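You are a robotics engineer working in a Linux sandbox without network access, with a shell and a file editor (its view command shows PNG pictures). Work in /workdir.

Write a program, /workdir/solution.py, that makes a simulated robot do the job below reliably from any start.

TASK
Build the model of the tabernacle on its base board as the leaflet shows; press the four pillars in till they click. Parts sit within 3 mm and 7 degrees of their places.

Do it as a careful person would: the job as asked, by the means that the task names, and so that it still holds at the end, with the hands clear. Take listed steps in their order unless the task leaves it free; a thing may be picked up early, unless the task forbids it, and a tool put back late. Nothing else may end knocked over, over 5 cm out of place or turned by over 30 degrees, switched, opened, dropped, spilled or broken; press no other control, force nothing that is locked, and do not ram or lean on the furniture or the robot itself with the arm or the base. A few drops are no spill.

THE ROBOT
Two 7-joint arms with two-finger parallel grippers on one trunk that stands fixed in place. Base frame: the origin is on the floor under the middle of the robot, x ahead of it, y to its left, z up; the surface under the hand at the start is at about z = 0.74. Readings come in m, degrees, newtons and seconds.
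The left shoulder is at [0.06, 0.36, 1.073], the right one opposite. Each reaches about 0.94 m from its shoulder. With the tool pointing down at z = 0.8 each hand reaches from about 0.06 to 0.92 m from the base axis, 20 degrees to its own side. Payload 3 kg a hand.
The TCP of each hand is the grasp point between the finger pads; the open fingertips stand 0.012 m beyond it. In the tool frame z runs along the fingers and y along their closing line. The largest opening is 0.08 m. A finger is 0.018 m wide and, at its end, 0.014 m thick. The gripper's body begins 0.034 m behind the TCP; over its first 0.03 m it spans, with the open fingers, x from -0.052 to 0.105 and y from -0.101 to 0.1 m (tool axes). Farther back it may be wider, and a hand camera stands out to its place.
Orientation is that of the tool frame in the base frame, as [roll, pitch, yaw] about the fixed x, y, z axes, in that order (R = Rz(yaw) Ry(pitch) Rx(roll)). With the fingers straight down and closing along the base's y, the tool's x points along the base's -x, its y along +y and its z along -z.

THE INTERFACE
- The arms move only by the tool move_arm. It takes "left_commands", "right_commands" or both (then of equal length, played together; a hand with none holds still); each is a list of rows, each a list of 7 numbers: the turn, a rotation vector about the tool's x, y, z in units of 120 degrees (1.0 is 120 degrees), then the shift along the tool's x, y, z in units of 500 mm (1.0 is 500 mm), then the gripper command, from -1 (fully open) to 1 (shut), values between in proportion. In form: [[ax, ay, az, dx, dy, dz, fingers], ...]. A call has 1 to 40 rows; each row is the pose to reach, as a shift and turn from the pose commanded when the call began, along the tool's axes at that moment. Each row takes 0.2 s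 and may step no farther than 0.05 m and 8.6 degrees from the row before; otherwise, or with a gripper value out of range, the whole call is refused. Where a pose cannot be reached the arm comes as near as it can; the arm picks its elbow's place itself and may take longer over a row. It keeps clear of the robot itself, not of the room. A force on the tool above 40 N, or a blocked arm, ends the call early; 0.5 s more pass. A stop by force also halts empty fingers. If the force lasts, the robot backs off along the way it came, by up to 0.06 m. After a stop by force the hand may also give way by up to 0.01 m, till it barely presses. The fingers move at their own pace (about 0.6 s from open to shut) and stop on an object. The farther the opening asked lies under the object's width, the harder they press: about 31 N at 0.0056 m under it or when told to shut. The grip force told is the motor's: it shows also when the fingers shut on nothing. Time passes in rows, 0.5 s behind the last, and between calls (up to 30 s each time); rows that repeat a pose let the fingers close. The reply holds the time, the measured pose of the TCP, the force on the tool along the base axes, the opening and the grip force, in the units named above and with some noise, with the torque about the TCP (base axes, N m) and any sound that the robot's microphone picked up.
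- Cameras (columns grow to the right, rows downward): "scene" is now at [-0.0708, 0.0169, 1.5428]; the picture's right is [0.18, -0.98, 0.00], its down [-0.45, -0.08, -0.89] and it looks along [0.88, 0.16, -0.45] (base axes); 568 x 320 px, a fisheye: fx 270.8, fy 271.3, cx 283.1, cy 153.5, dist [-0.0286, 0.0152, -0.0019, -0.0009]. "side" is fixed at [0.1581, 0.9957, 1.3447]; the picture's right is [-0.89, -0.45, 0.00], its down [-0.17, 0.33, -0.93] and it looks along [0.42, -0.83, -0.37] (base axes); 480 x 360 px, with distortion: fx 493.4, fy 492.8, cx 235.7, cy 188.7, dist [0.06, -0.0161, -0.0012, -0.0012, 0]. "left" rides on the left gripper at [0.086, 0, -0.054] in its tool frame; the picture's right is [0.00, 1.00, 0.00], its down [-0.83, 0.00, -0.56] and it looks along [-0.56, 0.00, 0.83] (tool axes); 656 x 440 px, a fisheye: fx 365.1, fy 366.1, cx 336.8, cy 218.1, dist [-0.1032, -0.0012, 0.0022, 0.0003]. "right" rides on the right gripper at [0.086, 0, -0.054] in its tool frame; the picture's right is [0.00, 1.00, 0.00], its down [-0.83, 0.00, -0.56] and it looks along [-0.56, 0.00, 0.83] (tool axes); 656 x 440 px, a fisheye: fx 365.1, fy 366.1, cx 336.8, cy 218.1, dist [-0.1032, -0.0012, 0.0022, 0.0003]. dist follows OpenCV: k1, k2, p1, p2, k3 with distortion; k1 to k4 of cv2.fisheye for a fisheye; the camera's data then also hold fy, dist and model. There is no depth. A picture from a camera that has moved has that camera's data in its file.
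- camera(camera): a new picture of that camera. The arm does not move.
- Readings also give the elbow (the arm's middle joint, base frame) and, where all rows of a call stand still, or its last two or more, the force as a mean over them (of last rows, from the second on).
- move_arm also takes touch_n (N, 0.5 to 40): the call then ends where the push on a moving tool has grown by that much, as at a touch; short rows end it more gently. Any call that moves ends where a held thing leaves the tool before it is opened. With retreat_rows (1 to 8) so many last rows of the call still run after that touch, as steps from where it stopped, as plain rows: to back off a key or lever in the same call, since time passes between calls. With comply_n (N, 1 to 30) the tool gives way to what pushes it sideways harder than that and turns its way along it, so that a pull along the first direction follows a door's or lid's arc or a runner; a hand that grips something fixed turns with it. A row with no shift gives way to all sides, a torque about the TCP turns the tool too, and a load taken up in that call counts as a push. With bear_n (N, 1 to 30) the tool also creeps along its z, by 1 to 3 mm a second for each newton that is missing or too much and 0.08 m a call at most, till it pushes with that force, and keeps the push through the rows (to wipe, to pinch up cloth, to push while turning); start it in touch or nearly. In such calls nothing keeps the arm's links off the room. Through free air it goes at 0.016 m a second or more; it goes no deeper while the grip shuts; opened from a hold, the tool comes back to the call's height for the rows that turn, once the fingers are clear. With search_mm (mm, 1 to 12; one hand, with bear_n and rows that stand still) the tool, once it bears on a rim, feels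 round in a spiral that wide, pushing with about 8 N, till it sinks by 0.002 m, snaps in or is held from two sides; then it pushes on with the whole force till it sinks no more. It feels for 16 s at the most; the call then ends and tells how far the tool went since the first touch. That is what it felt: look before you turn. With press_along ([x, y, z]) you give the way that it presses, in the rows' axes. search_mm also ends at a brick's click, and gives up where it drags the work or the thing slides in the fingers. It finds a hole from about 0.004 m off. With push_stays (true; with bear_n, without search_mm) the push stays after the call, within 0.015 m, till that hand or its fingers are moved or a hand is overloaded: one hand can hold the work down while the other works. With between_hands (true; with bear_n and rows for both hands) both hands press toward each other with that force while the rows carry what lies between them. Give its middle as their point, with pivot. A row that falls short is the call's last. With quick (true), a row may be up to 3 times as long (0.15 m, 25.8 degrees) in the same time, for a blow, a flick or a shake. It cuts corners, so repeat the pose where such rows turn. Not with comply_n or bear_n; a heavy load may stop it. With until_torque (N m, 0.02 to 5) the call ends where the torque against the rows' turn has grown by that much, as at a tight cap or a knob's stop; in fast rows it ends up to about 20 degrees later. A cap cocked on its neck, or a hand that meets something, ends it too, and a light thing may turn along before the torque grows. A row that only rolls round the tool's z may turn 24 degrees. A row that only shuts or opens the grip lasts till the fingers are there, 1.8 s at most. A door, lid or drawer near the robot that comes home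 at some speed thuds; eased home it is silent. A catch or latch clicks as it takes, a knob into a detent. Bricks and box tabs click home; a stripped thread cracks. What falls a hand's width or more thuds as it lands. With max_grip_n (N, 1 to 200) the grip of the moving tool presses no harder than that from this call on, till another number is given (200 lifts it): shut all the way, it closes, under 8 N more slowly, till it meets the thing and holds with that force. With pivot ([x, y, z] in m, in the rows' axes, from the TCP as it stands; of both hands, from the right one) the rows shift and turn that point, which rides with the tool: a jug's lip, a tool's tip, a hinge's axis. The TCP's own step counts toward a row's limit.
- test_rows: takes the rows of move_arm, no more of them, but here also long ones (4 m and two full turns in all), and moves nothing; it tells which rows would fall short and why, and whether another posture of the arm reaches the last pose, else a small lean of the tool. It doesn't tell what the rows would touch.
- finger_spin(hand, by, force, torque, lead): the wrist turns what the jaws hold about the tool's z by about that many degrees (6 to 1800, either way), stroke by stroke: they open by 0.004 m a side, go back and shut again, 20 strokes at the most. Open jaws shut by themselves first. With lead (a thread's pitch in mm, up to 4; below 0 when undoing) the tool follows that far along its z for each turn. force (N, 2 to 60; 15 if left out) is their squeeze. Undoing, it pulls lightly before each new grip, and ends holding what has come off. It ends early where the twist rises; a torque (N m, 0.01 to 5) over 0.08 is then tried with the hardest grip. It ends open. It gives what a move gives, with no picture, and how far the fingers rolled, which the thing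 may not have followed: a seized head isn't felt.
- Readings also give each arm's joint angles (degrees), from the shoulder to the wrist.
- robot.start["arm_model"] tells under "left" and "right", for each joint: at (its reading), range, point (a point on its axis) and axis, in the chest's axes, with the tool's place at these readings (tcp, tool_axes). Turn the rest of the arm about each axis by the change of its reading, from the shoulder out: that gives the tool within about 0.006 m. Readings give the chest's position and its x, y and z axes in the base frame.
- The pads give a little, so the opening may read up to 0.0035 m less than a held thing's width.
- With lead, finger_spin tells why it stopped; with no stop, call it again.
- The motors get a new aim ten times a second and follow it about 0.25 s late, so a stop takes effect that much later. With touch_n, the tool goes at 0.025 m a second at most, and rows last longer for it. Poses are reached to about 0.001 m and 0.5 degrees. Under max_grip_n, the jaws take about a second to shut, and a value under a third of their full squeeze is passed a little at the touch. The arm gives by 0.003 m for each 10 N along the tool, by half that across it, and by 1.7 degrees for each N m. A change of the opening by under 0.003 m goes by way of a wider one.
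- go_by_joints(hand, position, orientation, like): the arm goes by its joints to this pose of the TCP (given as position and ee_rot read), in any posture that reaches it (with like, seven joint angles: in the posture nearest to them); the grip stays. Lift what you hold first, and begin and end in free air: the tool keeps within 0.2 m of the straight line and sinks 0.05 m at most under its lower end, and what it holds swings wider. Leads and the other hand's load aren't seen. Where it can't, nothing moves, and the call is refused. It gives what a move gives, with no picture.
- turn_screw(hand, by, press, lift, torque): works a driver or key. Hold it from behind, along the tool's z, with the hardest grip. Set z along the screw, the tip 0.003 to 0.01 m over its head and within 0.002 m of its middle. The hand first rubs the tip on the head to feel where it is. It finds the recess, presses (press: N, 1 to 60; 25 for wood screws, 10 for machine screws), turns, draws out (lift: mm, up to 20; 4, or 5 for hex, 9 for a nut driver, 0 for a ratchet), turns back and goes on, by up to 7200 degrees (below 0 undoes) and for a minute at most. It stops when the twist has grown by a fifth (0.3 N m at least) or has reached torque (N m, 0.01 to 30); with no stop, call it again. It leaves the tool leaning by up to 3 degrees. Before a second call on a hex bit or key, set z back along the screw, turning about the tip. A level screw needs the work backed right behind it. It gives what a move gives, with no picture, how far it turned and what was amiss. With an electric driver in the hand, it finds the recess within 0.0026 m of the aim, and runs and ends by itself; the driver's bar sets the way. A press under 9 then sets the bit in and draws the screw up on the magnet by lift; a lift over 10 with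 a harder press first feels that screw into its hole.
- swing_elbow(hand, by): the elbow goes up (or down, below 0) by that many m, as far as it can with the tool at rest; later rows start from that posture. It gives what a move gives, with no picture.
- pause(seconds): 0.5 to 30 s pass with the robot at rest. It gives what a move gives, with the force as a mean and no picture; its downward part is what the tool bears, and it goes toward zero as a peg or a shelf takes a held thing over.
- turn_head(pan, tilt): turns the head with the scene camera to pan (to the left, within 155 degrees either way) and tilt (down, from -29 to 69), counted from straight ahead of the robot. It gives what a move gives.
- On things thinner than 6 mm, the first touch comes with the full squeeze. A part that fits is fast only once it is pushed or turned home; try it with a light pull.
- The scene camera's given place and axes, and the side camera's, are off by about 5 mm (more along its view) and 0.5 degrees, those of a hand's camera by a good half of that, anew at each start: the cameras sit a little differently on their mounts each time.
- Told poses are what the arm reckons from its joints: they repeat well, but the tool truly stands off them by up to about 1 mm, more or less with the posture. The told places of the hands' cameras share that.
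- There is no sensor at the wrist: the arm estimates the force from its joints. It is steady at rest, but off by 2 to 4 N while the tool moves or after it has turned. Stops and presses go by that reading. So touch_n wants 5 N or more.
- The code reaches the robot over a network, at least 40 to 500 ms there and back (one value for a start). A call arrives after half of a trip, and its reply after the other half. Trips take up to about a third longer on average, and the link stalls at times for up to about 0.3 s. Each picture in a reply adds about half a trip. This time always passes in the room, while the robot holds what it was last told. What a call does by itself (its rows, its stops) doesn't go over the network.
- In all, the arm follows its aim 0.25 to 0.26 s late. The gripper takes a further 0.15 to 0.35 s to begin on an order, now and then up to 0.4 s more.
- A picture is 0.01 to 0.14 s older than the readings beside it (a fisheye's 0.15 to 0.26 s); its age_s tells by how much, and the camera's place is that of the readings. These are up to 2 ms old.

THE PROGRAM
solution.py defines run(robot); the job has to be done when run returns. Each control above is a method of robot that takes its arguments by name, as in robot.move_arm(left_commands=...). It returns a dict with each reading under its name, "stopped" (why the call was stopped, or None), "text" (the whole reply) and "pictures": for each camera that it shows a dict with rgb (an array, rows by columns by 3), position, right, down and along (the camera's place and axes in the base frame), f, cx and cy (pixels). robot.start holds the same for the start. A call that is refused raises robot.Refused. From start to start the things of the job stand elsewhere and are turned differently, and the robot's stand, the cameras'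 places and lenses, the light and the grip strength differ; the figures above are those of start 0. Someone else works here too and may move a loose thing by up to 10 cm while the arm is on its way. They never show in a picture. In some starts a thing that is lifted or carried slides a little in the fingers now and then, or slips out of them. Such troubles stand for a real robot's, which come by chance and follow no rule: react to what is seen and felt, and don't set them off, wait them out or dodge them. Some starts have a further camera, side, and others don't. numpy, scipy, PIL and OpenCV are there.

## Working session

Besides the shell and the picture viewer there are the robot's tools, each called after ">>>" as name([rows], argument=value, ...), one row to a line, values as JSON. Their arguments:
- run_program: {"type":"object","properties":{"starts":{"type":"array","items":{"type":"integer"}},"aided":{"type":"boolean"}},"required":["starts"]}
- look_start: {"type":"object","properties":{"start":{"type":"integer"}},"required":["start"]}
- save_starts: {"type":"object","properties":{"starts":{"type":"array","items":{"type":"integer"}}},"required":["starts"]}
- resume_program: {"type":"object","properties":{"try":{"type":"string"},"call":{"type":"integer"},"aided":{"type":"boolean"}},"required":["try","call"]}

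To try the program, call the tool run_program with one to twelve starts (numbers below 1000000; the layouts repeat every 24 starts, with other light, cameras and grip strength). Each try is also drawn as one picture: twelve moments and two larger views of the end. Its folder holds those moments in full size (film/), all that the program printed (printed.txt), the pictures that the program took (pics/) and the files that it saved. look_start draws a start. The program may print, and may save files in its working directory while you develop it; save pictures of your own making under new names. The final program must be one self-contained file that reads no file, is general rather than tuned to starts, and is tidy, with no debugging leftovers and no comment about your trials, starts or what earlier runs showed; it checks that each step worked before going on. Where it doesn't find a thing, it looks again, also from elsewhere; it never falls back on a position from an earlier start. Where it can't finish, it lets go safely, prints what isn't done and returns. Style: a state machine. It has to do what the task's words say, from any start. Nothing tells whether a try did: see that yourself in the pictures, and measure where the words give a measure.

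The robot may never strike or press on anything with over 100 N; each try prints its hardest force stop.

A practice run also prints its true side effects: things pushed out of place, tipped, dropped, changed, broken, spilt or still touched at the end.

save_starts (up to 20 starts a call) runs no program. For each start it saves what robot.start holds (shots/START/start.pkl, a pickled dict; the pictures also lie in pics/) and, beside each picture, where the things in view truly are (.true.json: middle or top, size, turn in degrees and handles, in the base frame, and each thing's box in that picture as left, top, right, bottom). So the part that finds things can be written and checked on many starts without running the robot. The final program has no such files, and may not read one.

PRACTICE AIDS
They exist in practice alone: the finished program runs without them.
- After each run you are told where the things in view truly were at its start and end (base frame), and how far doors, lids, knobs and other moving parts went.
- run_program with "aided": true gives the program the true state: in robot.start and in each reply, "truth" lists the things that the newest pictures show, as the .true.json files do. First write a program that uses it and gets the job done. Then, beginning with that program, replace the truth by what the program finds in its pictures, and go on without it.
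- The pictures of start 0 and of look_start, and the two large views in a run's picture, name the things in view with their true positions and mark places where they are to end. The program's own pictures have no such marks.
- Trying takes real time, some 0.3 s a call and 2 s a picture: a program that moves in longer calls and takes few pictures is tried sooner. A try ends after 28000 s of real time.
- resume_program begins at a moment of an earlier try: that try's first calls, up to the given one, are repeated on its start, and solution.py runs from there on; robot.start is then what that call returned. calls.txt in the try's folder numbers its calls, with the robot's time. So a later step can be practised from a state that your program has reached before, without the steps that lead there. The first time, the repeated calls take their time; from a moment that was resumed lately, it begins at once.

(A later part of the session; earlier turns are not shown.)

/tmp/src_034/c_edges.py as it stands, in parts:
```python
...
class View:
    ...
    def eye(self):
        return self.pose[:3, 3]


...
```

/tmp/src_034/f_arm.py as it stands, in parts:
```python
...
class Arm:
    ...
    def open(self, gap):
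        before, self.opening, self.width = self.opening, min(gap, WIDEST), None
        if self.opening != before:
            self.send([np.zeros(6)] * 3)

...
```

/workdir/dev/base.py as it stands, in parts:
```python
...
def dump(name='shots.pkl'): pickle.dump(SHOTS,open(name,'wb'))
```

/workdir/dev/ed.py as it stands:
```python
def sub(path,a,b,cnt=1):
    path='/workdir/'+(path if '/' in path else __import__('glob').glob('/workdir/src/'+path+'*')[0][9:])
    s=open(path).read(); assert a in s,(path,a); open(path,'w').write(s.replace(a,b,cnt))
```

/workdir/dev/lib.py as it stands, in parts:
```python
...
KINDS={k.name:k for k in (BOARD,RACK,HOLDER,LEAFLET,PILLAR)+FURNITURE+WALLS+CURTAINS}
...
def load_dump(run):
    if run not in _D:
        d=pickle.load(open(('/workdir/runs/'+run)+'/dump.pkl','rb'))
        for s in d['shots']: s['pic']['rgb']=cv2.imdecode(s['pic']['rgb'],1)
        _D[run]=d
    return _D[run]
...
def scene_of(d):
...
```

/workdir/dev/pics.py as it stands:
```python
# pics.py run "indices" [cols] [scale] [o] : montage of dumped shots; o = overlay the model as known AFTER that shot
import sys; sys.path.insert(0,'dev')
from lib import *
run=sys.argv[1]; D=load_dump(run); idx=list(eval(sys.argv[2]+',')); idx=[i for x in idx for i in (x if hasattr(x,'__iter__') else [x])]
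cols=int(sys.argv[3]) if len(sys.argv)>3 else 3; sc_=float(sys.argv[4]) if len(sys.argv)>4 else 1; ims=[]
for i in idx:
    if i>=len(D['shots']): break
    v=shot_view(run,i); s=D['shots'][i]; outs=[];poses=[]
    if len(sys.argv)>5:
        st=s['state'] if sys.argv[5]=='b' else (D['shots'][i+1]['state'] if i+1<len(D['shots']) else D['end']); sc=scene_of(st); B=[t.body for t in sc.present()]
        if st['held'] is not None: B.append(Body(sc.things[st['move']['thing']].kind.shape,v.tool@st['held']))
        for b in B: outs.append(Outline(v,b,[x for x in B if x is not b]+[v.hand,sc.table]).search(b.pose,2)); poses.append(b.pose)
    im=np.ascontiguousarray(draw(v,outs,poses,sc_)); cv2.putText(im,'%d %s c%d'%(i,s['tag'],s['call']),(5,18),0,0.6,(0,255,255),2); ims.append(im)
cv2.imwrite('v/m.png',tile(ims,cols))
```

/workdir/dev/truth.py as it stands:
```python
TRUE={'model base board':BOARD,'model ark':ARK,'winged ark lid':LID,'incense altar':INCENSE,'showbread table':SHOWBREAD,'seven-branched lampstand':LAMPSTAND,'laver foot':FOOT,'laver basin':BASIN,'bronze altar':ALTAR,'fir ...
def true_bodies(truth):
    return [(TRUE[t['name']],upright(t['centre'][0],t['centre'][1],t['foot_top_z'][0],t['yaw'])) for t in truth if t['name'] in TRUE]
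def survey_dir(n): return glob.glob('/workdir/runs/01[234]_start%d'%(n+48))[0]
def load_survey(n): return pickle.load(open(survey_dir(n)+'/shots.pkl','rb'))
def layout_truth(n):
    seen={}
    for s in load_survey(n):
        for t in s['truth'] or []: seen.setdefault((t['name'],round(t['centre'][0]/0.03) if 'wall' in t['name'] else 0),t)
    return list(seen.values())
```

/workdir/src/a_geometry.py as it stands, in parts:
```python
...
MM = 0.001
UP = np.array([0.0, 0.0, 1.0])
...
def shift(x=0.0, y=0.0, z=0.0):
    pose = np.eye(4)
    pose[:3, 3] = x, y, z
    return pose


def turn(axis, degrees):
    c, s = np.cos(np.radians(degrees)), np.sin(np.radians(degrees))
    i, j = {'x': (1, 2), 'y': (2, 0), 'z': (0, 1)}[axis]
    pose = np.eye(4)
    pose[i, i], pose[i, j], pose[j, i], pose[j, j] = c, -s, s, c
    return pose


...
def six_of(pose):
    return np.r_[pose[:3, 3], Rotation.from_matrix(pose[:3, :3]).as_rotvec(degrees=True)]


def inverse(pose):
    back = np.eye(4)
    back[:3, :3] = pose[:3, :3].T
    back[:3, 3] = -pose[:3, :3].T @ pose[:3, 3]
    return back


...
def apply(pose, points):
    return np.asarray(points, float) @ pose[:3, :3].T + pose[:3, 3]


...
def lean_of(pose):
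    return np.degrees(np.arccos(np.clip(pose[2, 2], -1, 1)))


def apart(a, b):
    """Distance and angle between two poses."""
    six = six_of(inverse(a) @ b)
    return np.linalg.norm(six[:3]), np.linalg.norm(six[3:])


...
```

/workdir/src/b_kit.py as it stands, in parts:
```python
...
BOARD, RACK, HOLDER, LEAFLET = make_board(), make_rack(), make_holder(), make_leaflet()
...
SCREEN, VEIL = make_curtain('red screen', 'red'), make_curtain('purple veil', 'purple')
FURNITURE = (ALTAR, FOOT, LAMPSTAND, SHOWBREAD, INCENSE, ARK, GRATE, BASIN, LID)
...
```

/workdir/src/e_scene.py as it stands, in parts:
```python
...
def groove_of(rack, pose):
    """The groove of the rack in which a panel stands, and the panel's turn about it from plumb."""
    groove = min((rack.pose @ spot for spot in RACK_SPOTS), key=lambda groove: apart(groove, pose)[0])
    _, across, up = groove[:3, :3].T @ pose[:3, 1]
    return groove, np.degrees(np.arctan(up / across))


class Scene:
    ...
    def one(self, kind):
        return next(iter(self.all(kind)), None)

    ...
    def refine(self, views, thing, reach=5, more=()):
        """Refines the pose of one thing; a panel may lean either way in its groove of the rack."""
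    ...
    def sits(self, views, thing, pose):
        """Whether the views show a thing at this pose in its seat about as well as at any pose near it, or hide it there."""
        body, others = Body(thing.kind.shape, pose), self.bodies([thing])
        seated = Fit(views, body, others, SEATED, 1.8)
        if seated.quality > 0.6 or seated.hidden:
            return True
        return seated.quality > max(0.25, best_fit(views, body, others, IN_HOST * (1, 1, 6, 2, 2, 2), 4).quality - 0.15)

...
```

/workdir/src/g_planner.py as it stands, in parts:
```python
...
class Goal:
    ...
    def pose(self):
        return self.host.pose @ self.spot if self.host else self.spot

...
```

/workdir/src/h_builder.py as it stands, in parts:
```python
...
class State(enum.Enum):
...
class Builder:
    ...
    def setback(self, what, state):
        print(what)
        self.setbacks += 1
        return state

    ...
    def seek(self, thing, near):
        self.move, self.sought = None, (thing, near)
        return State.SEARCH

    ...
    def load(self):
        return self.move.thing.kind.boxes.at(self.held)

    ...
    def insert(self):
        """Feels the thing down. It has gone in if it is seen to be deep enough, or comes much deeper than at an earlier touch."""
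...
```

```bash
cd /workdir && python3 dev/lg.py 035_start1 305 345 f | cut -c1-900; grep -n "RECOGN\|DROPP" runs/035_*/log.txt | cut -c1-330
```

```text
RECOVER 309
SEARCH 311 |p57 |p58 |p59 |p60 |p61 short wall hand r3 q0.29 [-0.6 -0.4 0.6] [0.2 0.9 -1.6] n185; short wall hand r2 q0.27 [0 -0.1 0.8] [0.6 -0.1 -1.1] n191; short wall hand r5 q0.30 [-1.3 -0.3 1.1] [-1.4 2.7 -2.4] n173; short wall hand r3 q0.26 [0.4 -2.1 2.6] [-0.2 -0.7 -2.2] n228; short wall hand r2 q0.24 [0.5 -0.5 -0.1] [-1.4 -1.7 -1.9] n227; short wall hand r5 q0.28 [0.7 -2. 2.7] [0.5 -1.7 -2.2] n228; short wall hand r3 q0.18 [0.1 -0.2 0] [0.6 0.5 1.1] n247; short wall hand r2 q0.19 [0.2 1.1 -0.2] [0.7 0.5 1.] n244; short wall hand r5 q0.21 [0.7 -0.5 5.1] [8.6 0 -0.3] n259; short wall hand r3 q0.50 [0.7 -0.6 4.2] [3.7 -1.6 -3.3] n208; short wall hand r2 q0.35 [0.5 -1.3 0] [0.7 0.2 1.] n205; short wall hand r5 q0.50 [0.7 -0.6 4.2] [3.6 -1.6 -3.3] n207; short wall hand r3 q0.26 [-0.4 -0.4 0.6] [2.6 1.6 0.3] n258; short wall hand r2 q0.25 [0.1 0.3 0.8] [0.1 1. 0.8] n258; short wall hand
CHOOSE 334 => right short wall ASIDE cost 2.8 slant 27 open 5/26 at [637.5 109.4 759.3] to [577.3 145.7 745.6] (0s);
APPROACH 334 |p62 short wall hand r5 q0.58 [0.6 -2.9 -0.3] [0.8 1.5 0] n84; short wall hand r2 q0.58 [0.6 -2.9 -0.3] [0.8 1.5 0] n84; short wall hand r9 q0.58 [0.6 -2.9 -0.3] [0.8 1.5 0] n84; long wall hand r2 q0.17 [0.2 0 0] [-0.1 0 0.1] n49; long wall hand r2 q0.44 [-0.1 -0.3 0] [-0.3 0 0.2] n70; long wall hand r2 q0.13 [0.2 0.1 0] [-1. 0 0.1] n67; end wall hand r2 q0.86 [-1. -0.1 -0.3] [0.1 0 -0.4] n98; end wall hand r2 q0.26 [-1. -0.2 0] [0.1 0 0.1] n101; end wall hand r2 q0.34 [0.9 0.1 0] [-0.5 0 -0.1] n98; SETBACK the short wall does not stand as it was seen;
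CHOOSE 341 => right short wall seat cost 1.9 slant 10 open 5/19 at [681.4 131.7 745.7] to [772.5 -34.5 760] (0s);
APPROACH 341 |p63 panel rack r5 q0.77 [0.1 0.1 -0.1] [-0.1 0.1 0] n136; short wall hand r2 q0.76 [-1. 0 -0.6] [0.1 0 0.3] n108; short wall hand r2 q0.21 [-1. -0.2 -0.1] [0.1 0 0.3] n115; short wall hand r2 q0.20 [-1. 0.3 -0.1] [-0.1 0 0] n114; end wall hand r2 q0.75 [0.1 -0.2 -0.1] [0.3 0 0.2] n73; end wall hand r2 q0.34 [0.1 -0.1 0] [0.9 0 0] n76; end wall hand r2 q0.39 [0.1 0.1 0] [0 0 0.2] n73; long wall hand r2 q0.62 [-0.3 -0.2 -0.2] [-0.2 0 -0.1] n124; long wall hand r2 q0.24 [-0.2 -0.1 0] [0 0 -0.4] n103; long wall hand r2 q0.21 [-0.3 0 0] [-0.7 0 0.1] n110;
runs/035_start1/log.txt:269:DROPPING short wall way 0.63 at [636.9 108.7 839.9]
runs/035_start1/log.txt:309:RECOGNISED short wall (array([620.7, 111.3, 793.1]), 'lean 27', None) 13s [('laver foot', [0.607, 0.053, 0.753]), ('end wall panel', [0.647, 0.137, 0.783]), ('short wall panel', [0.623, 0.11, 0.789]), ('short wall panel', [0.682, 0.132, 0.783]), ('long wall panel', [0.61, 0.142, 0.783])]
runs/035_start1/log.txt:435:DROPPING purple veil rise 0.37 at [751.1 123.  782.7]
runs/035_start1/log.txt:446:RECOGNISED purple veil (array([753. , 122.5, 781. ]), 'lean 3', 'panel rack') 18s [('purple veil panel', [0.753, 0.123, 0.781])]
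runs/035_start10/log.txt:277:DROPPING short wall way 0.52 at [588.1 134.  836.6]
runs/035_start10/log.txt:287:RECOGNISED short wall None 0s [('end wall panel', [0.647, 0.131, 0.783]), ('long wall panel', [0.612, 0.137, 0.783])]
runs/035_start10/log.txt:325:DROPPING short wall rise 0.71 at [682.3 125.3 792.1]
runs/035_start10/log.txt:345:RECOGNISED short wall (array([681. , 123.2, 782.9]), 'lean 0', 'panel rack') 20s [('end wall panel', [0.647, 0.131, 0.783]), ('short wall panel', [0.681, 0.123, 0.783]), ('long wall panel', [0.612, 0.137, 0.783]), ('long wall panel', [0.716, 0.12, 0.783]), ('purple veil panel', [0.751, 0.114, 0.78])]
runs/035_start10/log.txt:449:DROPPING end wall way 0.34 at [647.1 131.6 819.3]
runs/035_start10/log.txt:471:RECOGNISED end wall (array([647. , 131.3, 783.1]), 'lean 0', 'panel rack') 15s [('end wall panel', [0.647, 0.131, 0.783]), ('long wall panel', [0.716, 0.12, 0.783])]
runs/035_start12/log.txt:280:DROPPING short wall rise 0.41 at [683.5 138.5 783.5]
runs/035_start12/log.txt:289:RECOGNISED short wall None 12s [('end wall panel', [0.648, 0.135, 0.783]), ('short wall panel', [0.684, 0.139, 0.783]), ('long wall panel', [0.613, 0.132, 0.783]), ('long wall panel', [0.718, 0.143, 0.783]), ('purple veil panel', [0.752, 0.146, 0.78])]
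runs/035_start12/log.txt:326:RECOGNISED short wall (array([684.9, 138.2, 782.9]), 'lean 3', 'panel rack') 11s [('end wall panel', [0.648, 0.135, 0.783]), ('short wall panel', [0.578, 0.128, 0.783]), ('short wall panel', [0.684, 0.139, 0.783]), ('long wall panel', [0.613, 0.132, 0.783])]
runs/035_start12/log.txt:433:DROPPING end wall rise 0.90 at [647.8 135.2 798. ]
runs/035_start12/log.txt:457:RECOGNISED end wall (array([648.1, 134.6, 783.4]), 'lean 0', 'panel rack') 21s [('end wall panel', [0.648, 0.135, 0.783]), ('short wall panel', [0.685, 0.139, 0.783]), ('long wall panel', [0.718, 0.143, 0.783])]
runs/035_start12/log.txt:566:DROPPING long wall way 0.50 at [702.9   6.5 867. ]
runs/035_start12/log.txt:608:RECOGNISED long wall None 14s [('model base board', [0.702, -0.13, 0.755]), ('short wall panel', [0.739, -0.001, 0.798]), ('long wall panel', [0.75, -0.114, 0.798]), ('long wall panel', [0.704, -0.08, 0.801])]
runs/035_start12/log.txt:658:RECOGNISED long wall (array([703.8, -81.3, 800.8]), 'lean 91', None) 17s [('model base board', [0.702, -0.13, 0.755]), ('long wall panel', [0.75, -0.114, 0.798]), ('long wall panel', [0.704, -0.08, 0.801])]
runs/035_start12/log.txt:729:RECOGNISED long wall (array([596.4, 128.5, 757.2]), 'lean 90', None) 18s [('long wall panel', [0.596, 0.13, 0.756])]
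runs/035_start12/log.txt:981:DROPPING purple veil rise 0.21 at [752.7 144.7 777.2]
runs/035_start12/log.txt:1001:RECOGNISED purple veil (array([757.8, 145.8, 785.9]), 'lean 10', 'panel rack') 38s [('purple veil panel', [0.757, 0.147, 0.785])]
runs/035_start12/log.txt:1029:RECOGNISED purple veil (array([757.7, 145.8, 785.8]), 'lean 10', 'panel rack') 37s [('purple veil panel', [0.757, 0.147, 0.785])]
runs/035_start12/log.txt:1057:RECOGNISED purple veil (array([757.6, 145.8, 786.1]), 'lean 10', 'panel rack') 37s [('purple veil panel', [0.757, 0.147, 0.785])]
runs/035_start12/log.txt:1085:RECOGNISED purple veil (array([757.6, 145.7, 786. ]), 'lean 10', 'panel rack') 36s [('purple veil panel', [0.757, 0.147, 0.785])]
runs/035_start12/log.txt:1116:RECOGNISED purple veil (array([757.5, 145.6, 786.1]), 'lean 10', 'panel rack') 36s [('purple veil panel', [0.757, 0.147, 0.785])]
runs/035_start12/log.txt:1144:RECOGNISED purple veil (array([757.7, 145.9, 786.4]), 'lean 10', None) 39s [('purple veil panel', [0.757, 0.147, 0.785])]
runs/035_start12/log.txt:1269:RECOGNISED long wall (array([ 750.6, -115. ,  797.6]), 'lean 176', None) 17s [('model base board', [0.702, -0.13, 0.755]), ('long wall panel', [0.75, -0.114, 0.798])]
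runs/035_start12/log.txt:1326:RECOGNISED end wall (array([689.6,  29.8, 798.2]), 'lean 5', 'base board') 23s [('end wall panel', [0.69, 0.031, 0.798]), ('short wall panel', [0.739, -0.001, 0.798]), ('short wall panel', [0.647, -0.008, 0.798]), ('purple veil panel', [0.697, -0.049, 0.81])]
runs/035_start9/log.txt:335:DROPPING short wall way 0.63 at [633.6  82.5 842.4]
runs/035_start9/log.txt:363:RECOGNISED short wall (array([633.2,  82.5, 791.4]), 'lean 0', None) 15s [('end wall panel', [0.65, 0.112, 0.783]), ('short wall panel', [0.633, 0.082, 0.792]), ('short wall panel', [0.685, 0.112, 0.783]), ('long wall panel', [0.614, 0.111, 0.783])]
runs/035_start9/log.txt:519:DROPPING end wall rise 0.37 at [652.4 110.7 782.2]
runs/035_start9/log.txt:541:RECOGNISED end wall (array([651.7, 113.1, 782.9]), 'lean 0', 'panel rack') 19s [('end wall panel', [0.652, 0.113, 0.783]), ('long wall panel', [0.722, 0.111, 0.783])]
```

View /workdir/runs/035_start1/film.png

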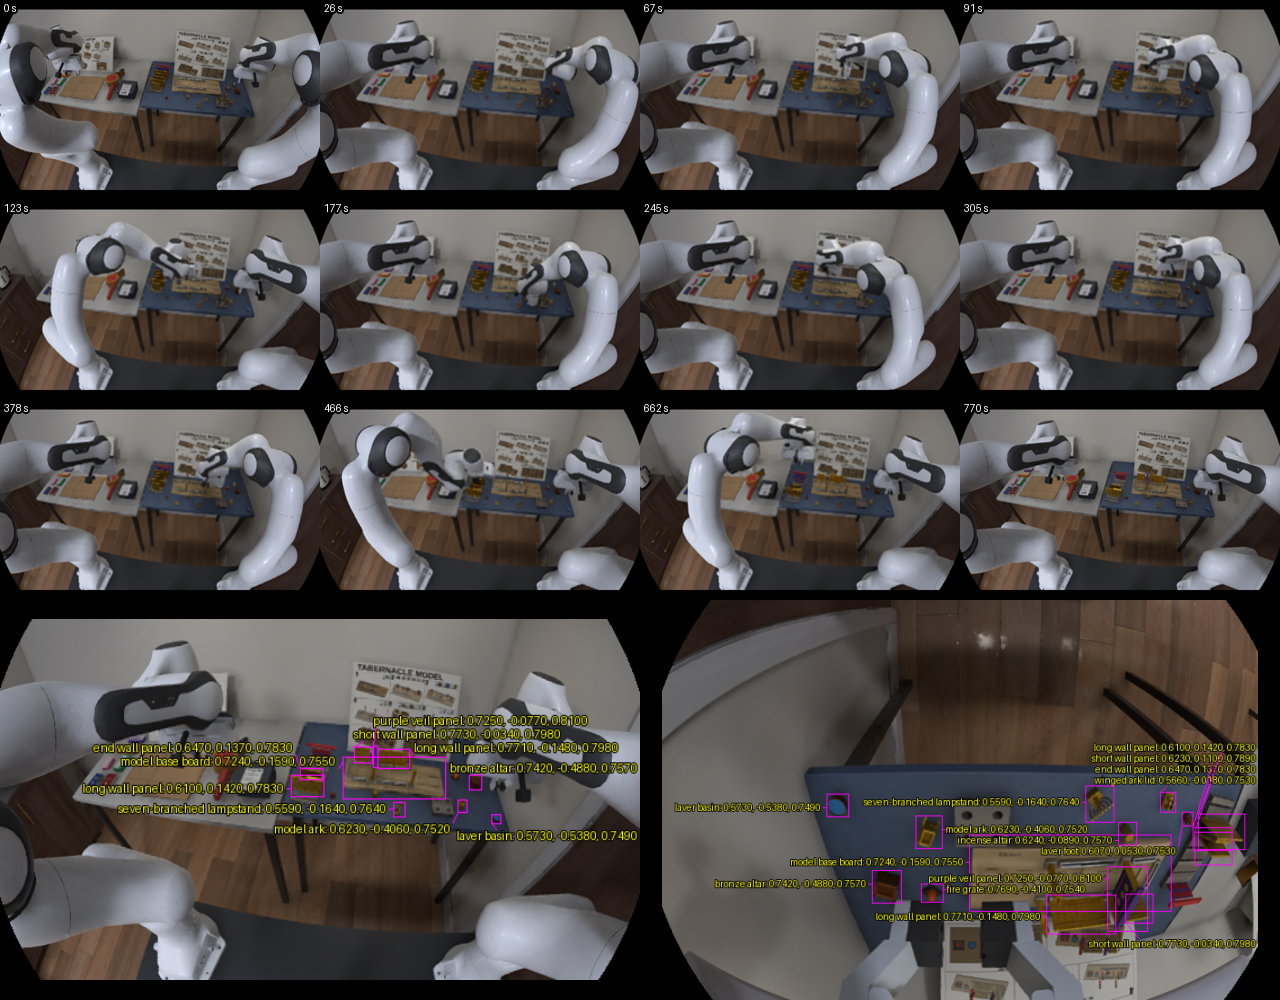

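```bash
cd /workdir && export OMP_NUM_THREADS=1 OPENBLAS_NUM_THREADS=1 && python3 dev/pics.py 035_start1 "59,60,61,62" 2 0.9 o && python3 dev/lg.py 035_start12 525 900 | cut -c1-300; python3 dev/lg.py 035_start12 1000 1180 | cut -c1-300;  python3 dev/lg.py 035_start12 1060 1075 f | cut -c1-1500; cat dev/lib.py
```

```text
 RECOVER531 SEARCH533
566 right long wall ASIDE cost 7.9 slant 6 <call 576 heard: pop> [0 0 10.8] [-0.1 -0.6 3.1] !!SETBACK the long wall is not where it was put SEARCH601 <call 631 touch heard: pop> <call 638 touch heard: snap> <call 654 heard: snap>
656 left long wall ASIDE cost 8.5 slant 45 [0.6 0.4 10.9] [-0.1 -0.3 8.6] [0.4 -0.3 8.7] [0.6 0.2 8.6] [-0.3 0.2 9.1] [1. 0.5 8.9] [0.7 0.4 8.8] [1.2 -0.6 -0.3]
758 left long wall ASIDE cost 8.4 slant 55 [0 -0.5 11.3] [0.2 0.3 -1.1]
798 left long wall seat cost 0.1 slant 5 [-0.2 0 12.5] [0 0.2 0.7]
834 left red screen seat cost 4.8 slant 25 [0.5 -0.3 15.1] [-0.5 -0.7 10.5]
868 left purple veil seat cost 0.1 slant 0 !!SETBACK the purple veil left the hand RECOVER885 SEARCH887

1003 left purple veil ASIDE cost 2.7 slant 18 [0.4 -0.6 10.9] [0.1 -0.1 -0.9]
1028 left purple veil seat cost 0.6 slant 15 [0.2 -0.7 15.3] [0.4 0.4 9.9] INSPECT1058 !!SETBACK the long wall is not seen in its seat SEARCH1072 !!SETBACK no way is found to fit the long wall INSPECT1089 !!SETBACK the end wall is not seen in its seat SEARCH1099
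1123 right end wall seat cost 0.2 slant 5 [0.7 -0.6 12.8] [-0.3 0.1 2.] INSPECT1160

SEARCH 1072 |p213 |p214 |p215 |p216 |p217 long wall hand r3 q0.60 [-1.7 0.4 1.6] [-0.9 3.3 -0.3] n256; long wall hand r2 q0.61 [-0.6 0.2 1.4] [-1. 1.5 -0.4] n253; long wall hand r5 q0.59 [-1.7 0.4 1.6] [-0.9 3.4 -0.3] n255; long wall hand r3 q0.65 [1.4 0.2 -1.7] [-0.6 0.4 -1.5] n217; long wall hand r3 q0.65 [1.6 0.2 -1.7] [-0.6 0.4 -1.5] n218; long wall hand r3 q0.59 [-1.5 0.4 1.6] [-0.4 3.3 0.1] n256; long wall hand r2 q0.61 [-0.6 0.2 1.5] [-0.6 1.8 0.1] n255; long wall hand r5 q0.59 [-1.5 0.4 1.6] [-0.5 3.3 0.1] n254; long wall hand r3 q0.50 [3.4 2.5 -0.8] [-1.2 -4.7 -2.5] n215; long wall hand r2 q0.53 [0.2 1.7 -0.7] [-1.7 -1.1 -2.2] n203; long wall hand r5 q0.49 [5.9 2.9 -0.6] [-0.9 -7.5 -2.7] n225; long wall hand r3 q0.46 [0.6 1.4 -0.5] [-3.8 -0.6 -0.9] n207; long wall hand r2 q0.36 [-0.8 0.6 -0.8] [-0.6 1.2 -1.4] n204; long wall hand r5 q0.46 [6.2 3.1 -0.4] [-2.7 -6.8 -1.2] n222; long wall hand r3 q0.47 [1.3 1.6 -0.6] [3.7 -0.9 -0.6] n209; long wall hand r2 q0.48 [-0.6 1. -0.3] [3. 1.1 -1.] n197; long wall hand r5 q0.46 [6. 3.1 -0.4] [5.1 -6. -0.3] n220; long wall hand r3 q0.46 [1.3 1.6 -0.6] [3.7 -0.6 -0.6] n212; long wall hand r2 q0.47 [-0.3 1.1 -0.2] [3. 0.9 -1.2] n199; long wall hand r5 q0.47 [6.1 3.1 -0.4] [5. -5.9 -0.5] n223; long wall hand r3 q0.33 [1.1 4. -0.7] [2.8 -0.9 0.9] n209; long wall hand r2 q0.33 [1. 4. -0.6] [2.8 -1. 0.9] n210; long wall hand r5 q0.32 [1. 3.7 -1.] [2. -0.5 0.4] n209; long wall hand r3 q0.20 [-0.2 -0.1 -0.9] [-3.7 1. -0.6] n170; long wal
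import glob,pickle,os,time
_root=os.path.dirname(os.path.dirname(os.path.abspath(__file__)))
for _f in sorted(glob.glob(_root+'/src/*.py')): exec(compile(open(_f).read(),_f,'exec'))
np.set_printoptions(precision=3, suppress=True, linewidth=200)
def pose_of(p,R):
    T=np.eye(4); T[:3,:3]=R; T[:3,3]=p; return T
def view_of(s,mount=np.eye(4),bal=1): return View(s["side"],s["pic"],pose_of(s["p"],s["R"]),s.get("gap",0.08),mount,bal)
def draw(view,outs,poses,sc=2.5,crop=None,gain=1.2):
    im=np.clip(view.rgb*gain,0,255).astype(np.uint8)[...,::-1]
    x0,y0=0,0
    if crop is not None:
        x0,y0,x1,y1=crop; im=cv2.copyMakeBorder(im,300,300,300,300,0)[y0+300:y1+300,x0+300:x1+300]
    im=cv2.resize(im,None,fx=sc,fy=sc,interpolation=cv2.INTER_CUBIC)
    for o,P in zip(outs,poses):
        if not len(o.index): continue
        px=view.project(apply(P,o.points)); m=o.misses(inverse(view.pose)@P)
        for p,w,mm in zip(px,o.weight,m):
            c=(0,255,0) if (w>0 and abs(mm)<1) else (0,0,255)
            cv2.circle(im,tuple(int(round(v*16)) for v in (p-[x0,y0]+0.5)*sc-0.5),16,c,-1,cv2.LINE_AA,4)
    return im
def tile(ims,cols):
    h=max(i.shape[0] for i in ims); w=max(i.shape[1] for i in ims); rows=-(-len(ims)//cols)
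    M=np.zeros((rows*h,cols*w,3),np.uint8)
    for k,i in enumerate(ims): M[(k//cols)*h:(k//cols)*h+i.shape[0],(k%cols)*w:(k%cols)*w+i.shape[1]]=i
    return M
def repoint(solids,origin):
    # sample points of a re-dimensioned shape
    E=[[(a,b) for a,b,*_ in s.edges()] for s in solids]
    A=np.array([E[int(i)][int(n)][0] for i,n,_ in origin]); B=np.array([E[int(i)][int(n)][1] for i,n,_ in origin])
    return A+(B-A)*origin[:,2:3]
exec(open(_root+'/dev/truth.py').read())
KINDS={k.name:k for k in (BOARD,RACK,HOLDER,LEAFLET,PILLAR)+FURNITURE+WALLS+CURTAINS}
_D={}
def load_dump(run):
    if run not in _D:
        d=pickle.load(open(('/workdir/runs/'+run)+'/dump.pkl','rb'))
        for s in d['shots']: s['pic']['rgb']=cv2.imdecode(s['pic']['rgb'],1)
        _D[run]=d
    return _D[run]
def place_of(t,seat):
    return min((Goal(seat.spot@turn('z',y),t.host,seat.depth,seat) for y in np.arange(0,360,360/t.kind.turns)),key=lambda g:apart(g.pose,t.pose)[1])
def scene_of(d):
    sc=Scene(); seats=leaflet_seats()
    if d['low'] is None: return sc
    sc.low,sc.high=d['low'],d['high']; sc.room=Boxes(*d['room']); sc.unknown=Boxes.of([])
    c=sc.room.frames[0,:3,3]*1e3; h=sc.room.halves[0]*1e3
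    sc.table=Body(Shape(block(c[0],c[1],2*h[0],2*h[1],c[2]-h[2],c[2]+h[2],'table'),1.0),np.eye(4))
    sc.things[:]=[Thing(KINDS[t[0]],t[1]) for t in d['things']]
    for t,(k,p,h,s,home,det) in zip(sc.things,d['things']):
        t.host=None if h is None else sc.things[h]; t.home=home; t.detours=det
    for t,(k,p,h,s,home,det) in zip(sc.things,d['things']):
        if s is not None: t.place=place_of(t,seats[s])
    return sc
def shot_view(run,i):
    D=load_dump(run); s=D['shots'][i]; k=0 if s['side']=='right' else 1
    return view_of(s,D['end']['mounts'][k],np.median(D['end']['bal'][k] or [np.ones(3)],0))
_M=pickle.load(open('/workdir/dev/mounts.pkl','rb')) if os.path.exists('/workdir/dev/mounts.pkl') else {}
def shot_view(run,i):
    D=load_dump(run); s=D['shots'][i]; k=0 if s['side']=='right' else 1
    return view_of(s,_M.get(run,D['end']['mounts'])[k],np.median(D['end']['bal'][k] or [np.ones(3)],0))
```

View /workdir/v/m.png

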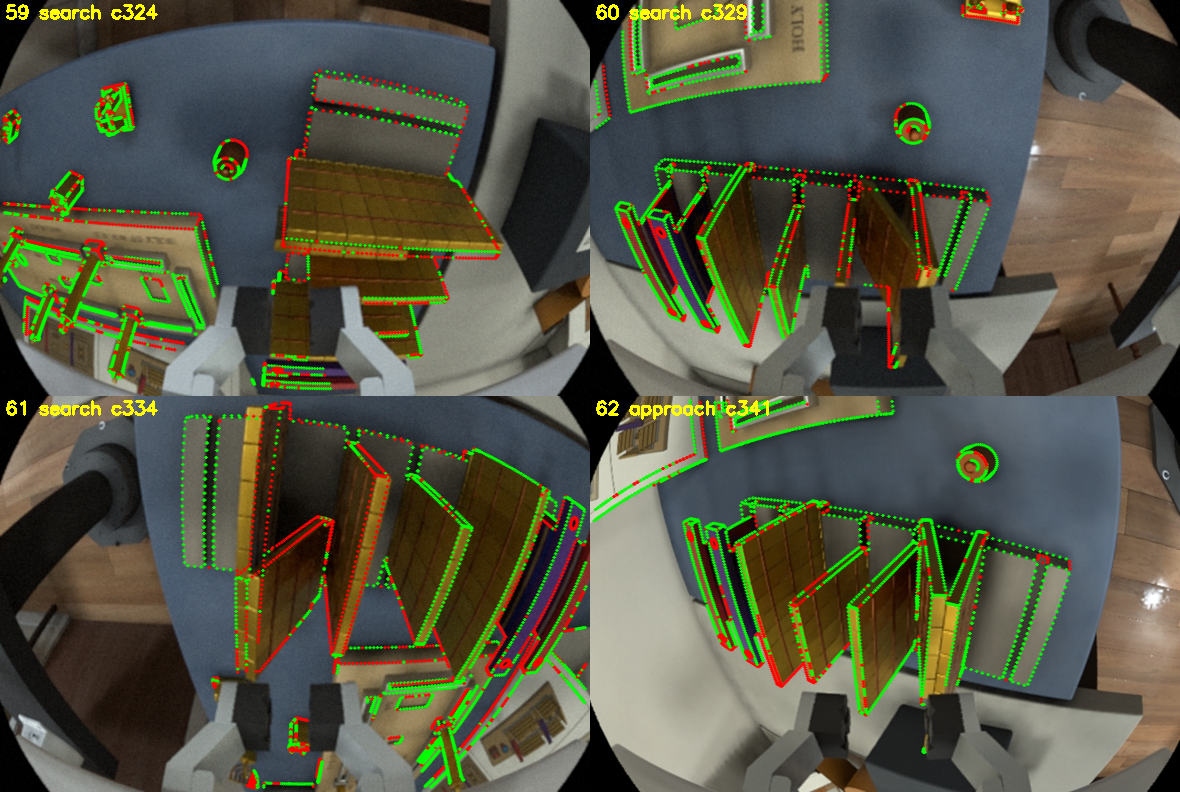

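```bash
cd /workdir && for r in runs/03[234]_*; do grep -h "SETBACK" $r/log.txt 2>/dev/null | sed "s/SETBACK //" | tr '\n' ';' | cut -c1-260 | sed "s|^|$(basename $r): |"; done; grep -n "def columns" -A12 src/a_geometry.py; cat dev/t48.py
```

```text
032_start120: a move ended early: it found no way there; nothing moved;
032_start122: the long wall left the hand;a move ended early: something is in the way of the short wall;a move ended early: something is in the way of the short wall;a move ended early: the short wall does not go in;a move ended early: the short wall does not go in;a move e
032_start123: the laver basin does not stand as it was seen;the red screen does not stand as it was seen;the long wall is not seen in its seat;a move ended early: the long wall does not go in;the long wall is not seen in its seat;
032_start124: the bronze altar is not where it was;a move ended early: the ark does not go in;a move ended early: the ark does not go in;
032_start125: the bronze altar is not where it was;
032_start126: the ark is not where it was;
032_start128: the bronze altar does not stand as it was seen;
032_start129: the bronze altar left the hand;the ark left the hand;a move ended early: the fire grate does not go in;a move ended early: the fire grate does not go in;
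034_start132: a move ended early: the grip on the laver foot is not as it should be;a move ended early: the fingers do not get round the laver foot;a move ended early: the fingers do not get round the laver foot;
034_start133: the red screen does not stand as it was seen;
034_start134: the bronze altar is not where it was;no way is found to fit the bronze altar;
034_start135: the bronze altar is not where it was;the bronze altar left the hand;the end wall left the hand;the end wall is not found;
034_start136: the bronze altar is not where it was;
034_start138: the long wall left the hand;
259:    def columns(self):
260-        """Upright boxes that enclose these and all that lies under them."""
261-        frames, halves = [], []
262-        for frame, half in zip(self.frames, self.halves):
263-            longest = np.argmax(np.linalg.norm(frame[:2, :3], axis=0) * half)
264-            level = turn('z', np.degrees(np.arctan2(frame[1, longest], frame[0, longest])))
265-            frames.append(shift(*frame[:3, 3] - 0.1 * UP) @ level)
266-            halves.append(np.abs(level[:3, :3].T @ frame[:3, :3]) @ half + 0.1 * UP)
267-        return Boxes(np.array(frames), np.array(halves))
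268-
269-    def clearance(self, poses, other, enough=0.03):
270-        """For each of the poses given to these boxes, at least how far they stay from the other boxes."""
271-        frames = (np.reshape(poses, (-1, 1, 4, 4)) @ self.frames).reshape(-1, 4, 4)
# planning coverage for fallen things: t48.py seed count [kinds]
import sys; sys.path.insert(0,'dev')
from dry import *
rng=np.random.default_rng(int(sys.argv[1])); names=eval(sys.argv[3]) if len(sys.argv)>3 else None
CK={r:pickle.load(open(r+'/dump.pkl','rb'))['ckpt'] for r in sorted(glob.glob('runs/034_*'))}
cases=[]
for r,ck in CK.items():
    ks=sorted(ck)
    for a,b in zip(ks,ks[1:]):
        for i,(x,y) in enumerate(zip(ck[a]['things'],ck[b]['things'])):
            if x[3] is None and y[3] is not None and (not names or x[0] in names): cases.append((r,a,i,y[1]))
def lay(sc,t,goal):
    for _ in range(200):
        rests=rests_of(t.kind); rests=[r for r in rests if 20<lean_of(r)<(150 if t.kind in WALLS+CURTAINS else 181)]; w=np.array([1.0 if lean_of(r)<135 else 0.15 for r in rests]); rest=rests[rng.choice(len(rests),p=w/w.sum())]
        f=0 if rng.random()<0.6 else rng.random()
        yaw=rng.uniform(0,360); R=turn('z',yaw)@rest
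        if t.kind in WALLS+CURTAINS: R=turn('z',yaw_of(t.pose)+rng.choice([0,180])+rng.normal()*12)@rest
        xy=(1-f)*t.pose[:2,3]+f*goal[:2,3]+rng.normal(size=2)*0.01+apply(R,t.kind.shape.centre)[:2]-R[:2,3]
        P=shift(*xy-apply(R,t.kind.shape.centre)[:2],sc.top)@R
        others=sum((o.boxes for o in sc.present([t])),Boxes.of([]))
        for z in (0,13.1,19.1):
            Q=shift(z=z*MM)@P
            d=others.distance(apply(Q,t.kind.shape.points)+0.3*MM*UP).min()
            if d>0 and sc.inside(Q[:3,3],0.01) and (z==0 or others.distance(np.r_[apply(Q,t.kind.shape.centre)[:2],sc.top+(z-1)*MM][None])[0]==0): return Q,z
    return None,None
for n in range(int(sys.argv[2])):
    r,a,i,goal=cases[rng.integers(len(cases))]; sc=scene_of(CK[r][a]); t=sc.things[i]
    P,z=lay(sc,t,goal)
    if P is None: continue
    t.pose,t.host=P,None; b=builder_of(sc,0); t0=time.time(); out=''; c=t.body.centre*1e3; lean=lean_of(P)
    b.seats=leaflet_seats()
    for th in sc.things:
        if th.place: th.place.seat=[s for s in b.seats if s.kind is th.kind and np.allclose(s.spot,th.place.seat.spot)][0]
    b.sounds+=['snap']*sum(x.seat is not None for x in sc.all(PILLAR)); b.preparations={}
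    for k in range(5):
        m=t.fallen and b.planner.pick_up()
        if not m: break
        pass; sl=slant(m.goal.pose@m.grip); out+=' '+enact(sc,m)+'>%.0f'%sl
        if m.goal.seat and m.thing.kind is PILLAR: b.sounds.append('snap')
    print('OK  ' if not t.fallen else 'FAIL',r[-3:],a,t.kind.name,'z%d lean %.0f at %.0f,%.0f:'%(z,lean,c[0],c[1]),out,'%.0fs'%(time.time()-t0),flush=True)
```

```bash
cd /workdir && sed -n 1,290p src/a_geometry.py | sed -n '/^class Boxes/,/^class /p' | head -90; python3 dev/lg.py 035_start12 1058 1060 f | cut -c1-1800
```

```text
class Boxes:
    """Boxes as the poses of their middles and their half sizes."""

    def __init__(self, frames, halves):
        self.frames, self.halves = frames, halves

    @staticmethod
    def of(rows):
        """From rows of (x, y, long, wide, z0, z1) in mm."""
        rows = np.array(rows, float).reshape(-1, 6) * MM
        frames = np.array([shift(x, y, (z0 + z1) / 2) for x, y, _, _, z0, z1 in rows]).reshape(-1, 4, 4)
        return Boxes(frames, np.c_[rows[:, 2:4], rows[:, 5] - rows[:, 4]] / 2)

    def __add__(self, other):
        return Boxes(np.r_[self.frames, other.frames], np.r_[self.halves, other.halves])

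    def at(self, pose):
        return Boxes(pose @ self.frames, self.halves)

    def columns(self):
        """Upright boxes that enclose these and all that lies under them."""
        frames, halves = [], []
        for frame, half in zip(self.frames, self.halves):
            longest = np.argmax(np.linalg.norm(frame[:2, :3], axis=0) * half)
            level = turn('z', np.degrees(np.arctan2(frame[1, longest], frame[0, longest])))
            frames.append(shift(*frame[:3, 3] - 0.1 * UP) @ level)
            halves.append(np.abs(level[:3, :3].T @ frame[:3, :3]) @ half + 0.1 * UP)
        return Boxes(np.array(frames), np.array(halves))

    def clearance(self, poses, other, enough=0.03):
        """For each of the poses given to these boxes, at least how far they stay from the other boxes."""
        frames = (np.reshape(poses, (-1, 1, 4, 4)) @ self.frames).reshape(-1, 4, 4)
        halves = np.tile(self.halves, (len(frames) // len(self.halves), 1))
        spans = [np.einsum('nij,nj->ni', np.abs(f[:, :3, :3]), h) for f, h in ((frames, halves), (other.frames, other.halves))]
        gaps = np.abs(frames[:, None, :3, 3] - other.frames[:, :3, 3]) - spans[0][:, None] - spans[1]
        i, j = np.nonzero((gaps < enough).all(2))
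        back = frames[i, :3, :3].transpose(0, 2, 1)
        turned = back @ other.frames[j, :3, :3]
        offset = back @ (other.frames[j, :3, 3:] - frames[i, :3, 3:])
        theirs = turned.transpose(0, 2, 1)
        ours = np.broadcast_to(np.eye(3), theirs.shape)
        axes = np.concatenate([ours, theirs, unit(np.cross(ours[:, :, None], theirs[:, None])).reshape(-1, 9, 3)], 1)
        spaces = np.abs(axes @ offset) - np.abs(axes) @ halves[i, :, None] - np.abs(axes @ turned) @ other.halves[j, :, None]
        least = np.full(len(frames) // len(self.halves), enough)
        np.minimum.at(least, i // len(self.halves), spaces.max((1, 2)))
        return least

    def distance(self, points):
        """From each point to the nearest box."""
        local = np.einsum('...mi,mij->...mj', points[..., None, :] - self.frames[:, :3, 3], self.frames[:, :3, :3])
        return np.linalg.norm(np.maximum(np.abs(local) - self.halves, 0), axis=-1).min(-1)

CHOOSE 1058
INSPECT 1058 |p210 |p211 |p212 B r5 q0.74 [0.5 -0.5 -0.4] [0 0 -0.1] n814; short wall r2 q0.85 [-0.4 -0.3 0.1] [0 0 -0.6] n99; long wall r2 q0.17 [0.2 -0.8 0] [0.1 0 0.5] n204; long wall r4 q0.87 [0.1 0.2 0.5] [4.8 0 0.1] n212; SETBACK the long wall is not seen in its seat;
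```

```bash
cd /workdir && export OMP_NUM_THREADS=1 OPENBLAS_NUM_THREADS=1 && python3 dev/lg.py 035_start12 900 906 f | cut -c1-700; python3 - <<'E'
import sys; sys.path.insert(0,'dev')
from lib import *
D=load_dump('035_start12')
for i,s in enumerate(D['shots']):
    if 884<s['call']<910: print(i,s['call'],s['tag'],[(t['name'],t['centre'],t.get('tilt')) for t in s['truth'] if 'veil' in t['name']])
sc=scene_of(D['ckpt'][min(k for k in D['ckpt'] if k>890)])
v=sc.one(VEIL); g,l=groove_of(sc.one(RACK),v.pose); print(six_of(inverse(g)@v.pose)*[1e3,1e3,1e3,1,1,1],l)
E
python3 dev/pics.py 035_start12 "169,170,171,172" 2 0.8 o
```

```text
CHOOSE 903 => left purple veil seat cost 0.7 slant 18 open 14/36 at [751.6 145. 751.2] to [695.6 -48.8 774.1] (0s);
APPROACH 903 |p169 panel rack r5 q0.91 [-0.1 0.3 0] [0 0 0] n595; purple veil hand r2 q0.09 [-0.3 0 0] [-0.3 0 0.1] n135; purple veil hand r2 q0.03 [0 0 0] [-0.1 0 -0.1] n146; purple veil hand r2 q0.06 [-0.7 0 0.1] [-0.9 0 -0.2] n121; panel rack r5 q0.91 [0 0 0] [0 0 0] n595; SETBACK the purple veil is not where it was;
SEARCH 906 |p170 |p171 |p172 |p173 |p174 purple veil hand r3 q0.73 [-0.4 -0.7 1.] [0 1.9 0.2] n423; purple veil hand r3 q0.73 [-0.4 -0.2 1.] [-2.1 0.7 -0.7] n423; purple veil hand r3 q0.29 [1.4 -0.1 -0.8] [1.6 -1.5 1.7] n363; purple veil hand r2 q0.29 [1.4 -0.3 -0.8] [1.6 -1.5 1.6] n363; purple veil hand r5 q0.30 [1.1 2. -0.8] [1.5 -1.6 1.6] n361; purple veil hand r3 q0.29 [0 -0.9 0.9] [-0.7 -0.4 -0.1] n444; purple veil hand r2 q0.29 [-0.1 -0.9 0.9] [-0.8 -0.4 -0.3] n441; purple veil hand r5 q0.28 [-0.1 -0.9 0.9] [-0.6 -0.3 0] n443; purple veil hand r3 q0.29 [0 -0.4 0.9] [-1.5 0.1 -0.6] n442; purple veil hand r2 q0.29 [-0.1 -0.4 0.9] [-1.5 0.1 -0.7] n443; purple veil hand r5 q0.28 [0 -0.4 0.
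164 890 search [('purple veil panel', [0.757, 0.147, 0.785], 10)]
165 894 search [('purple veil panel', [0.757, 0.147, 0.785], 10)]
166 897 search [('purple veil panel', [0.757, 0.147, 0.785], 10)]
167 900 search [('purple veil panel', [0.757, 0.147, 0.785], 10)]
168 903 search [('purple veil panel', [0.757, 0.147, 0.785], 10)]
169 906 approach [('purple veil panel', [0.757, 0.147, 0.785], 10)]
[-0.352  0.485  4.432 10.305 -0.086 -0.204] 10.305270857071868
```

View /workdir/v/m.png

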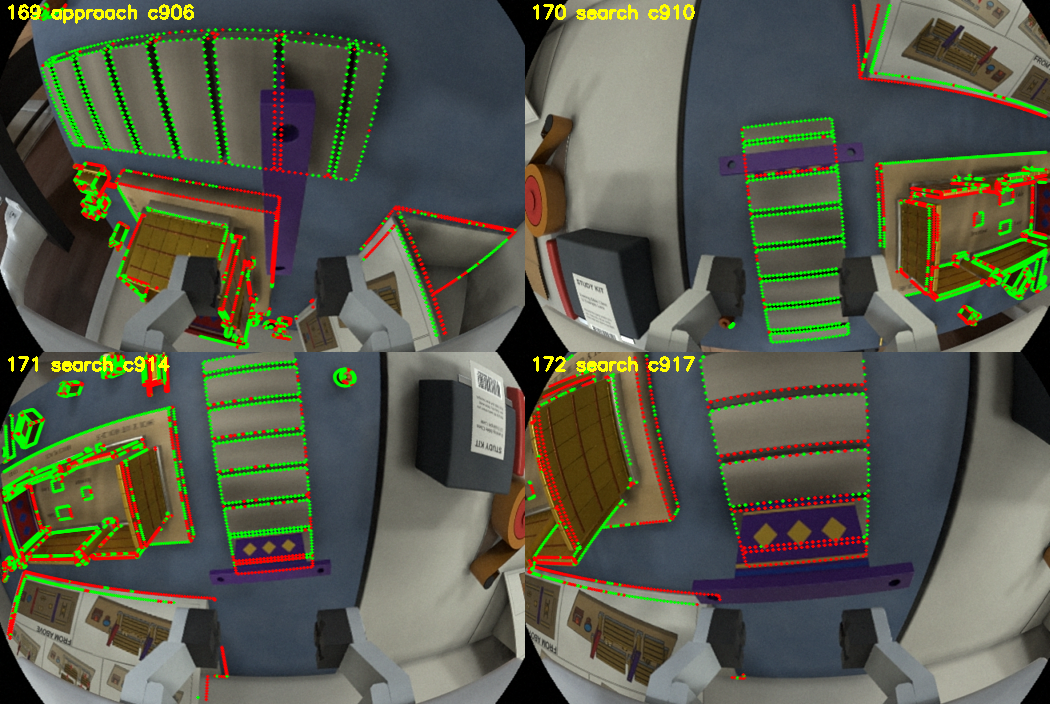

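```bash
cd /workdir && export OMP_NUM_THREADS=1 OPENBLAS_NUM_THREADS=1 && python3 - <<'E'
import sys; sys.path.insert(0,'dev')
from ed import sub
sub('e','''for by in ((0, -4, 4) if reach > 3 else (lean,))]''','''for by in ((lean, 0, -4, 4) if reach > 3 else (lean,))]''')
sub('e','''+ 0.08 * (lean_of(fit.pose) < 5)''','''+ 0.1 * (lean_of(fit.pose) < 8)''')
sub('h','''            if thing.place and not scene.sits(views, thing, thing.place.pose):
                return self.setback(f'the {thing.kind.name} is not seen in its seat', self.seek(thing, thing.pose[:3, 3]))
''','''            if thing.place and not scene.sits(views, thing, thing.place.pose):
                thing.place = None
                state = State.CHOOSE if scene.refine(views, thing) else self.seek(thing, thing.pose[:3, 3])
                return self.setback(f'the {thing.kind.name} does not sit right', state)
''')
sub('a','''        """Upright boxes that enclose these and all that lies under them."""
        frames, halves = [], []
        for frame, half in zip(self.frames, self.halves):
            longest = np.argmax(np.linalg.norm(frame[:2, :3], axis=0) * half)
            level = turn('z', np.degrees(np.arctan2(frame[1, longest], frame[0, longest])))
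            frames.append(shift(*frame[:3, 3] - 0.1 * UP) @ level)
            halves.append(np.abs(level[:3, :3].T @ frame[:3, :3]) @ half + 0.1 * UP)
''','''        """Upright boxes that enclose these and all that lies under them; a sloping box gives several steps."""
        frames, halves = [], []
        for frame, half in zip(self.frames, self.halves):
            spreads = np.linalg.norm(frame[:2, :3], axis=0) * half
            level = turn('z', np.degrees(np.arctan2(*frame[1::-1, spreads.argmax()])))
            slopes = spreads * np.abs(frame[2, :3])
            axis, count = np.eye(3)[slopes.argmax()], 1 + int(slopes.max() / (4 * MM))
            for part in np.arange(1 - count, count, 2) / count:
                frames.append(shift(*apply(frame, part * axis * half) - 0.1 * UP) @ level)
                halves.append(np.abs(level[:3, :3].T @ frame[:3, :3]) @ (half * (1 - axis + axis / count)) + 0.1 * UP)
''')
E
cat > dev/t49.py <<'E'
import sys; sys.path.insert(0,'dev')
from lib import *
for r in ['032_start124','032_start125','032_start126','032_start128','034_start134','034_start135','034_start136']:
    ck=pickle.load(open('runs/'+r+'/dump.pkl','rb'))['ckpt']; ks=sorted(ck)
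    for a,b in zip(ks[:4],ks[1:5]):
        for x,y in zip(ck[a]['things'],ck[b]['things']):
            if y[3] is None and x[1] is not None and y[1] is not None and KINDS[x[0]] in FURNITURE and apart(x[1],y[1])[0]>0.005: print(r,a,b,x[0],x[1][:2,3],y[1][:2,3],'%.0f mm %.0f deg'%(apart(x[1],y[1])[0]*1e3,apart(x[1],y[1])[1]),'table',ck[a]['low'],ck[a]['high'])
for n in range(24):
    d=pickle.load(open('dev/scene%d.pkl'%n,'rb')); print(n,[(t[1][:2,3].round(2)-[d['low'][0],d['low'][1]]).round(2) for t in d['things'] if t[0]=='bronze altar'],d['low'].round(2),end='; ')
E
python3 dev/t49.py
```

```text
032_start124 86 113 bronze altar [ 0.804 -0.386] [ 0.801 -0.473] 87 mm 179 deg table [ 0.527 -0.59 ] [1.04  0.217]
032_start125 82 109 bronze altar [ 0.778 -0.46 ] [ 0.71  -0.439] 71 mm 90 deg table [ 0.527 -0.638] [1.037 0.166]
032_start128 112 139 bronze altar [ 0.666 -0.516] [ 0.567 -0.274] 260 mm 59 deg table [ 0.527 -0.59 ] [1.04  0.217]
034_start134 112 123 bronze altar [ 0.879 -0.5  ] [ 0.92 -0.55] 65 mm 178 deg table [ 0.527 -0.59 ] [1.043 0.217]
034_start135 79 102 bronze altar [ 0.597 -0.458] [ 0.569 -0.541] 88 mm 177 deg table [ 0.527 -0.59 ] [1.037 0.214]
034_start135 102 135 bronze altar [ 0.569 -0.541] [ 0.76  -0.316] 296 mm 78 deg table [ 0.527 -0.59 ] [1.037 0.214]
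034_start136 86 112 bronze altar [ 0.753 -0.49 ] [ 0.773 -0.403] 89 mm 180 deg table [ 0.527 -0.59 ] [1.04  0.217]
034_start136 137 168 laver foot [0.835 0.176] [ 0.568 -0.185] 449 mm 49 deg table [ 0.527 -0.59 ] [1.04  0.217]
0 [array([0.1 , 0.37])] [ 0.53 -0.54]; 1 [array([0.21, 0.1 ])] [ 0.53 -0.59]; 2 [array([0.23, 0.17])] [ 0.57 -0.64]; 3 [array([0.21, 0.18])] [ 0.57 -0.54]; 4 [array([0.27, 0.2 ])] [ 0.53 -0.59]; 5 [array([0.25, 0.18])] [ 0.53 -0.64]; 6 [array([0.18, 0.19])] [ 0.53 -0.54]; 7 [array([0.26, 0.07])] [ 0.53 -0.64]; 8 [array([0.13, 0.07])] [ 0.53 -0.59]; 9 [array([0.14, 0.06])] [ 0.53 -0.59]; 10 [array([0.29, 0.11])] [ 0.53 -0.59]; 11 [array([0.27, 0.08])] [ 0.53 -0.54]; 12 [array([0.06, 0.34])] [ 0.53 -0.54]; 13 [array([0.04, 0.33])] [ 0.53 -0.59]; 14 [array([0.35, 0.09])] [ 0.53 -0.59]; 15 [array([0.07, 0.13])] [ 0.53 -0.59]; 16 [array([0.22, 0.1 ])] [ 0.53 -0.59]; 17 [array([0.07, 0.38])] [ 0.53 -0.59]; 18 [array([0.23, 0.05])] [ 0.53 -0.59]; 19 [array([0.39, 0.11])] [ 0.53 -0.59]; 20 [array([0.32, 0.05])] [ 0.53 -0.59]; 21 [array([0.09, 0.4 ])] [ 0.53 -0.59]; 22 [array([0.18, 0.11])] [ 0.53 -0.59]; 23 [array([0.08, 0.29])] [ 0.57 -0.59]; 
```

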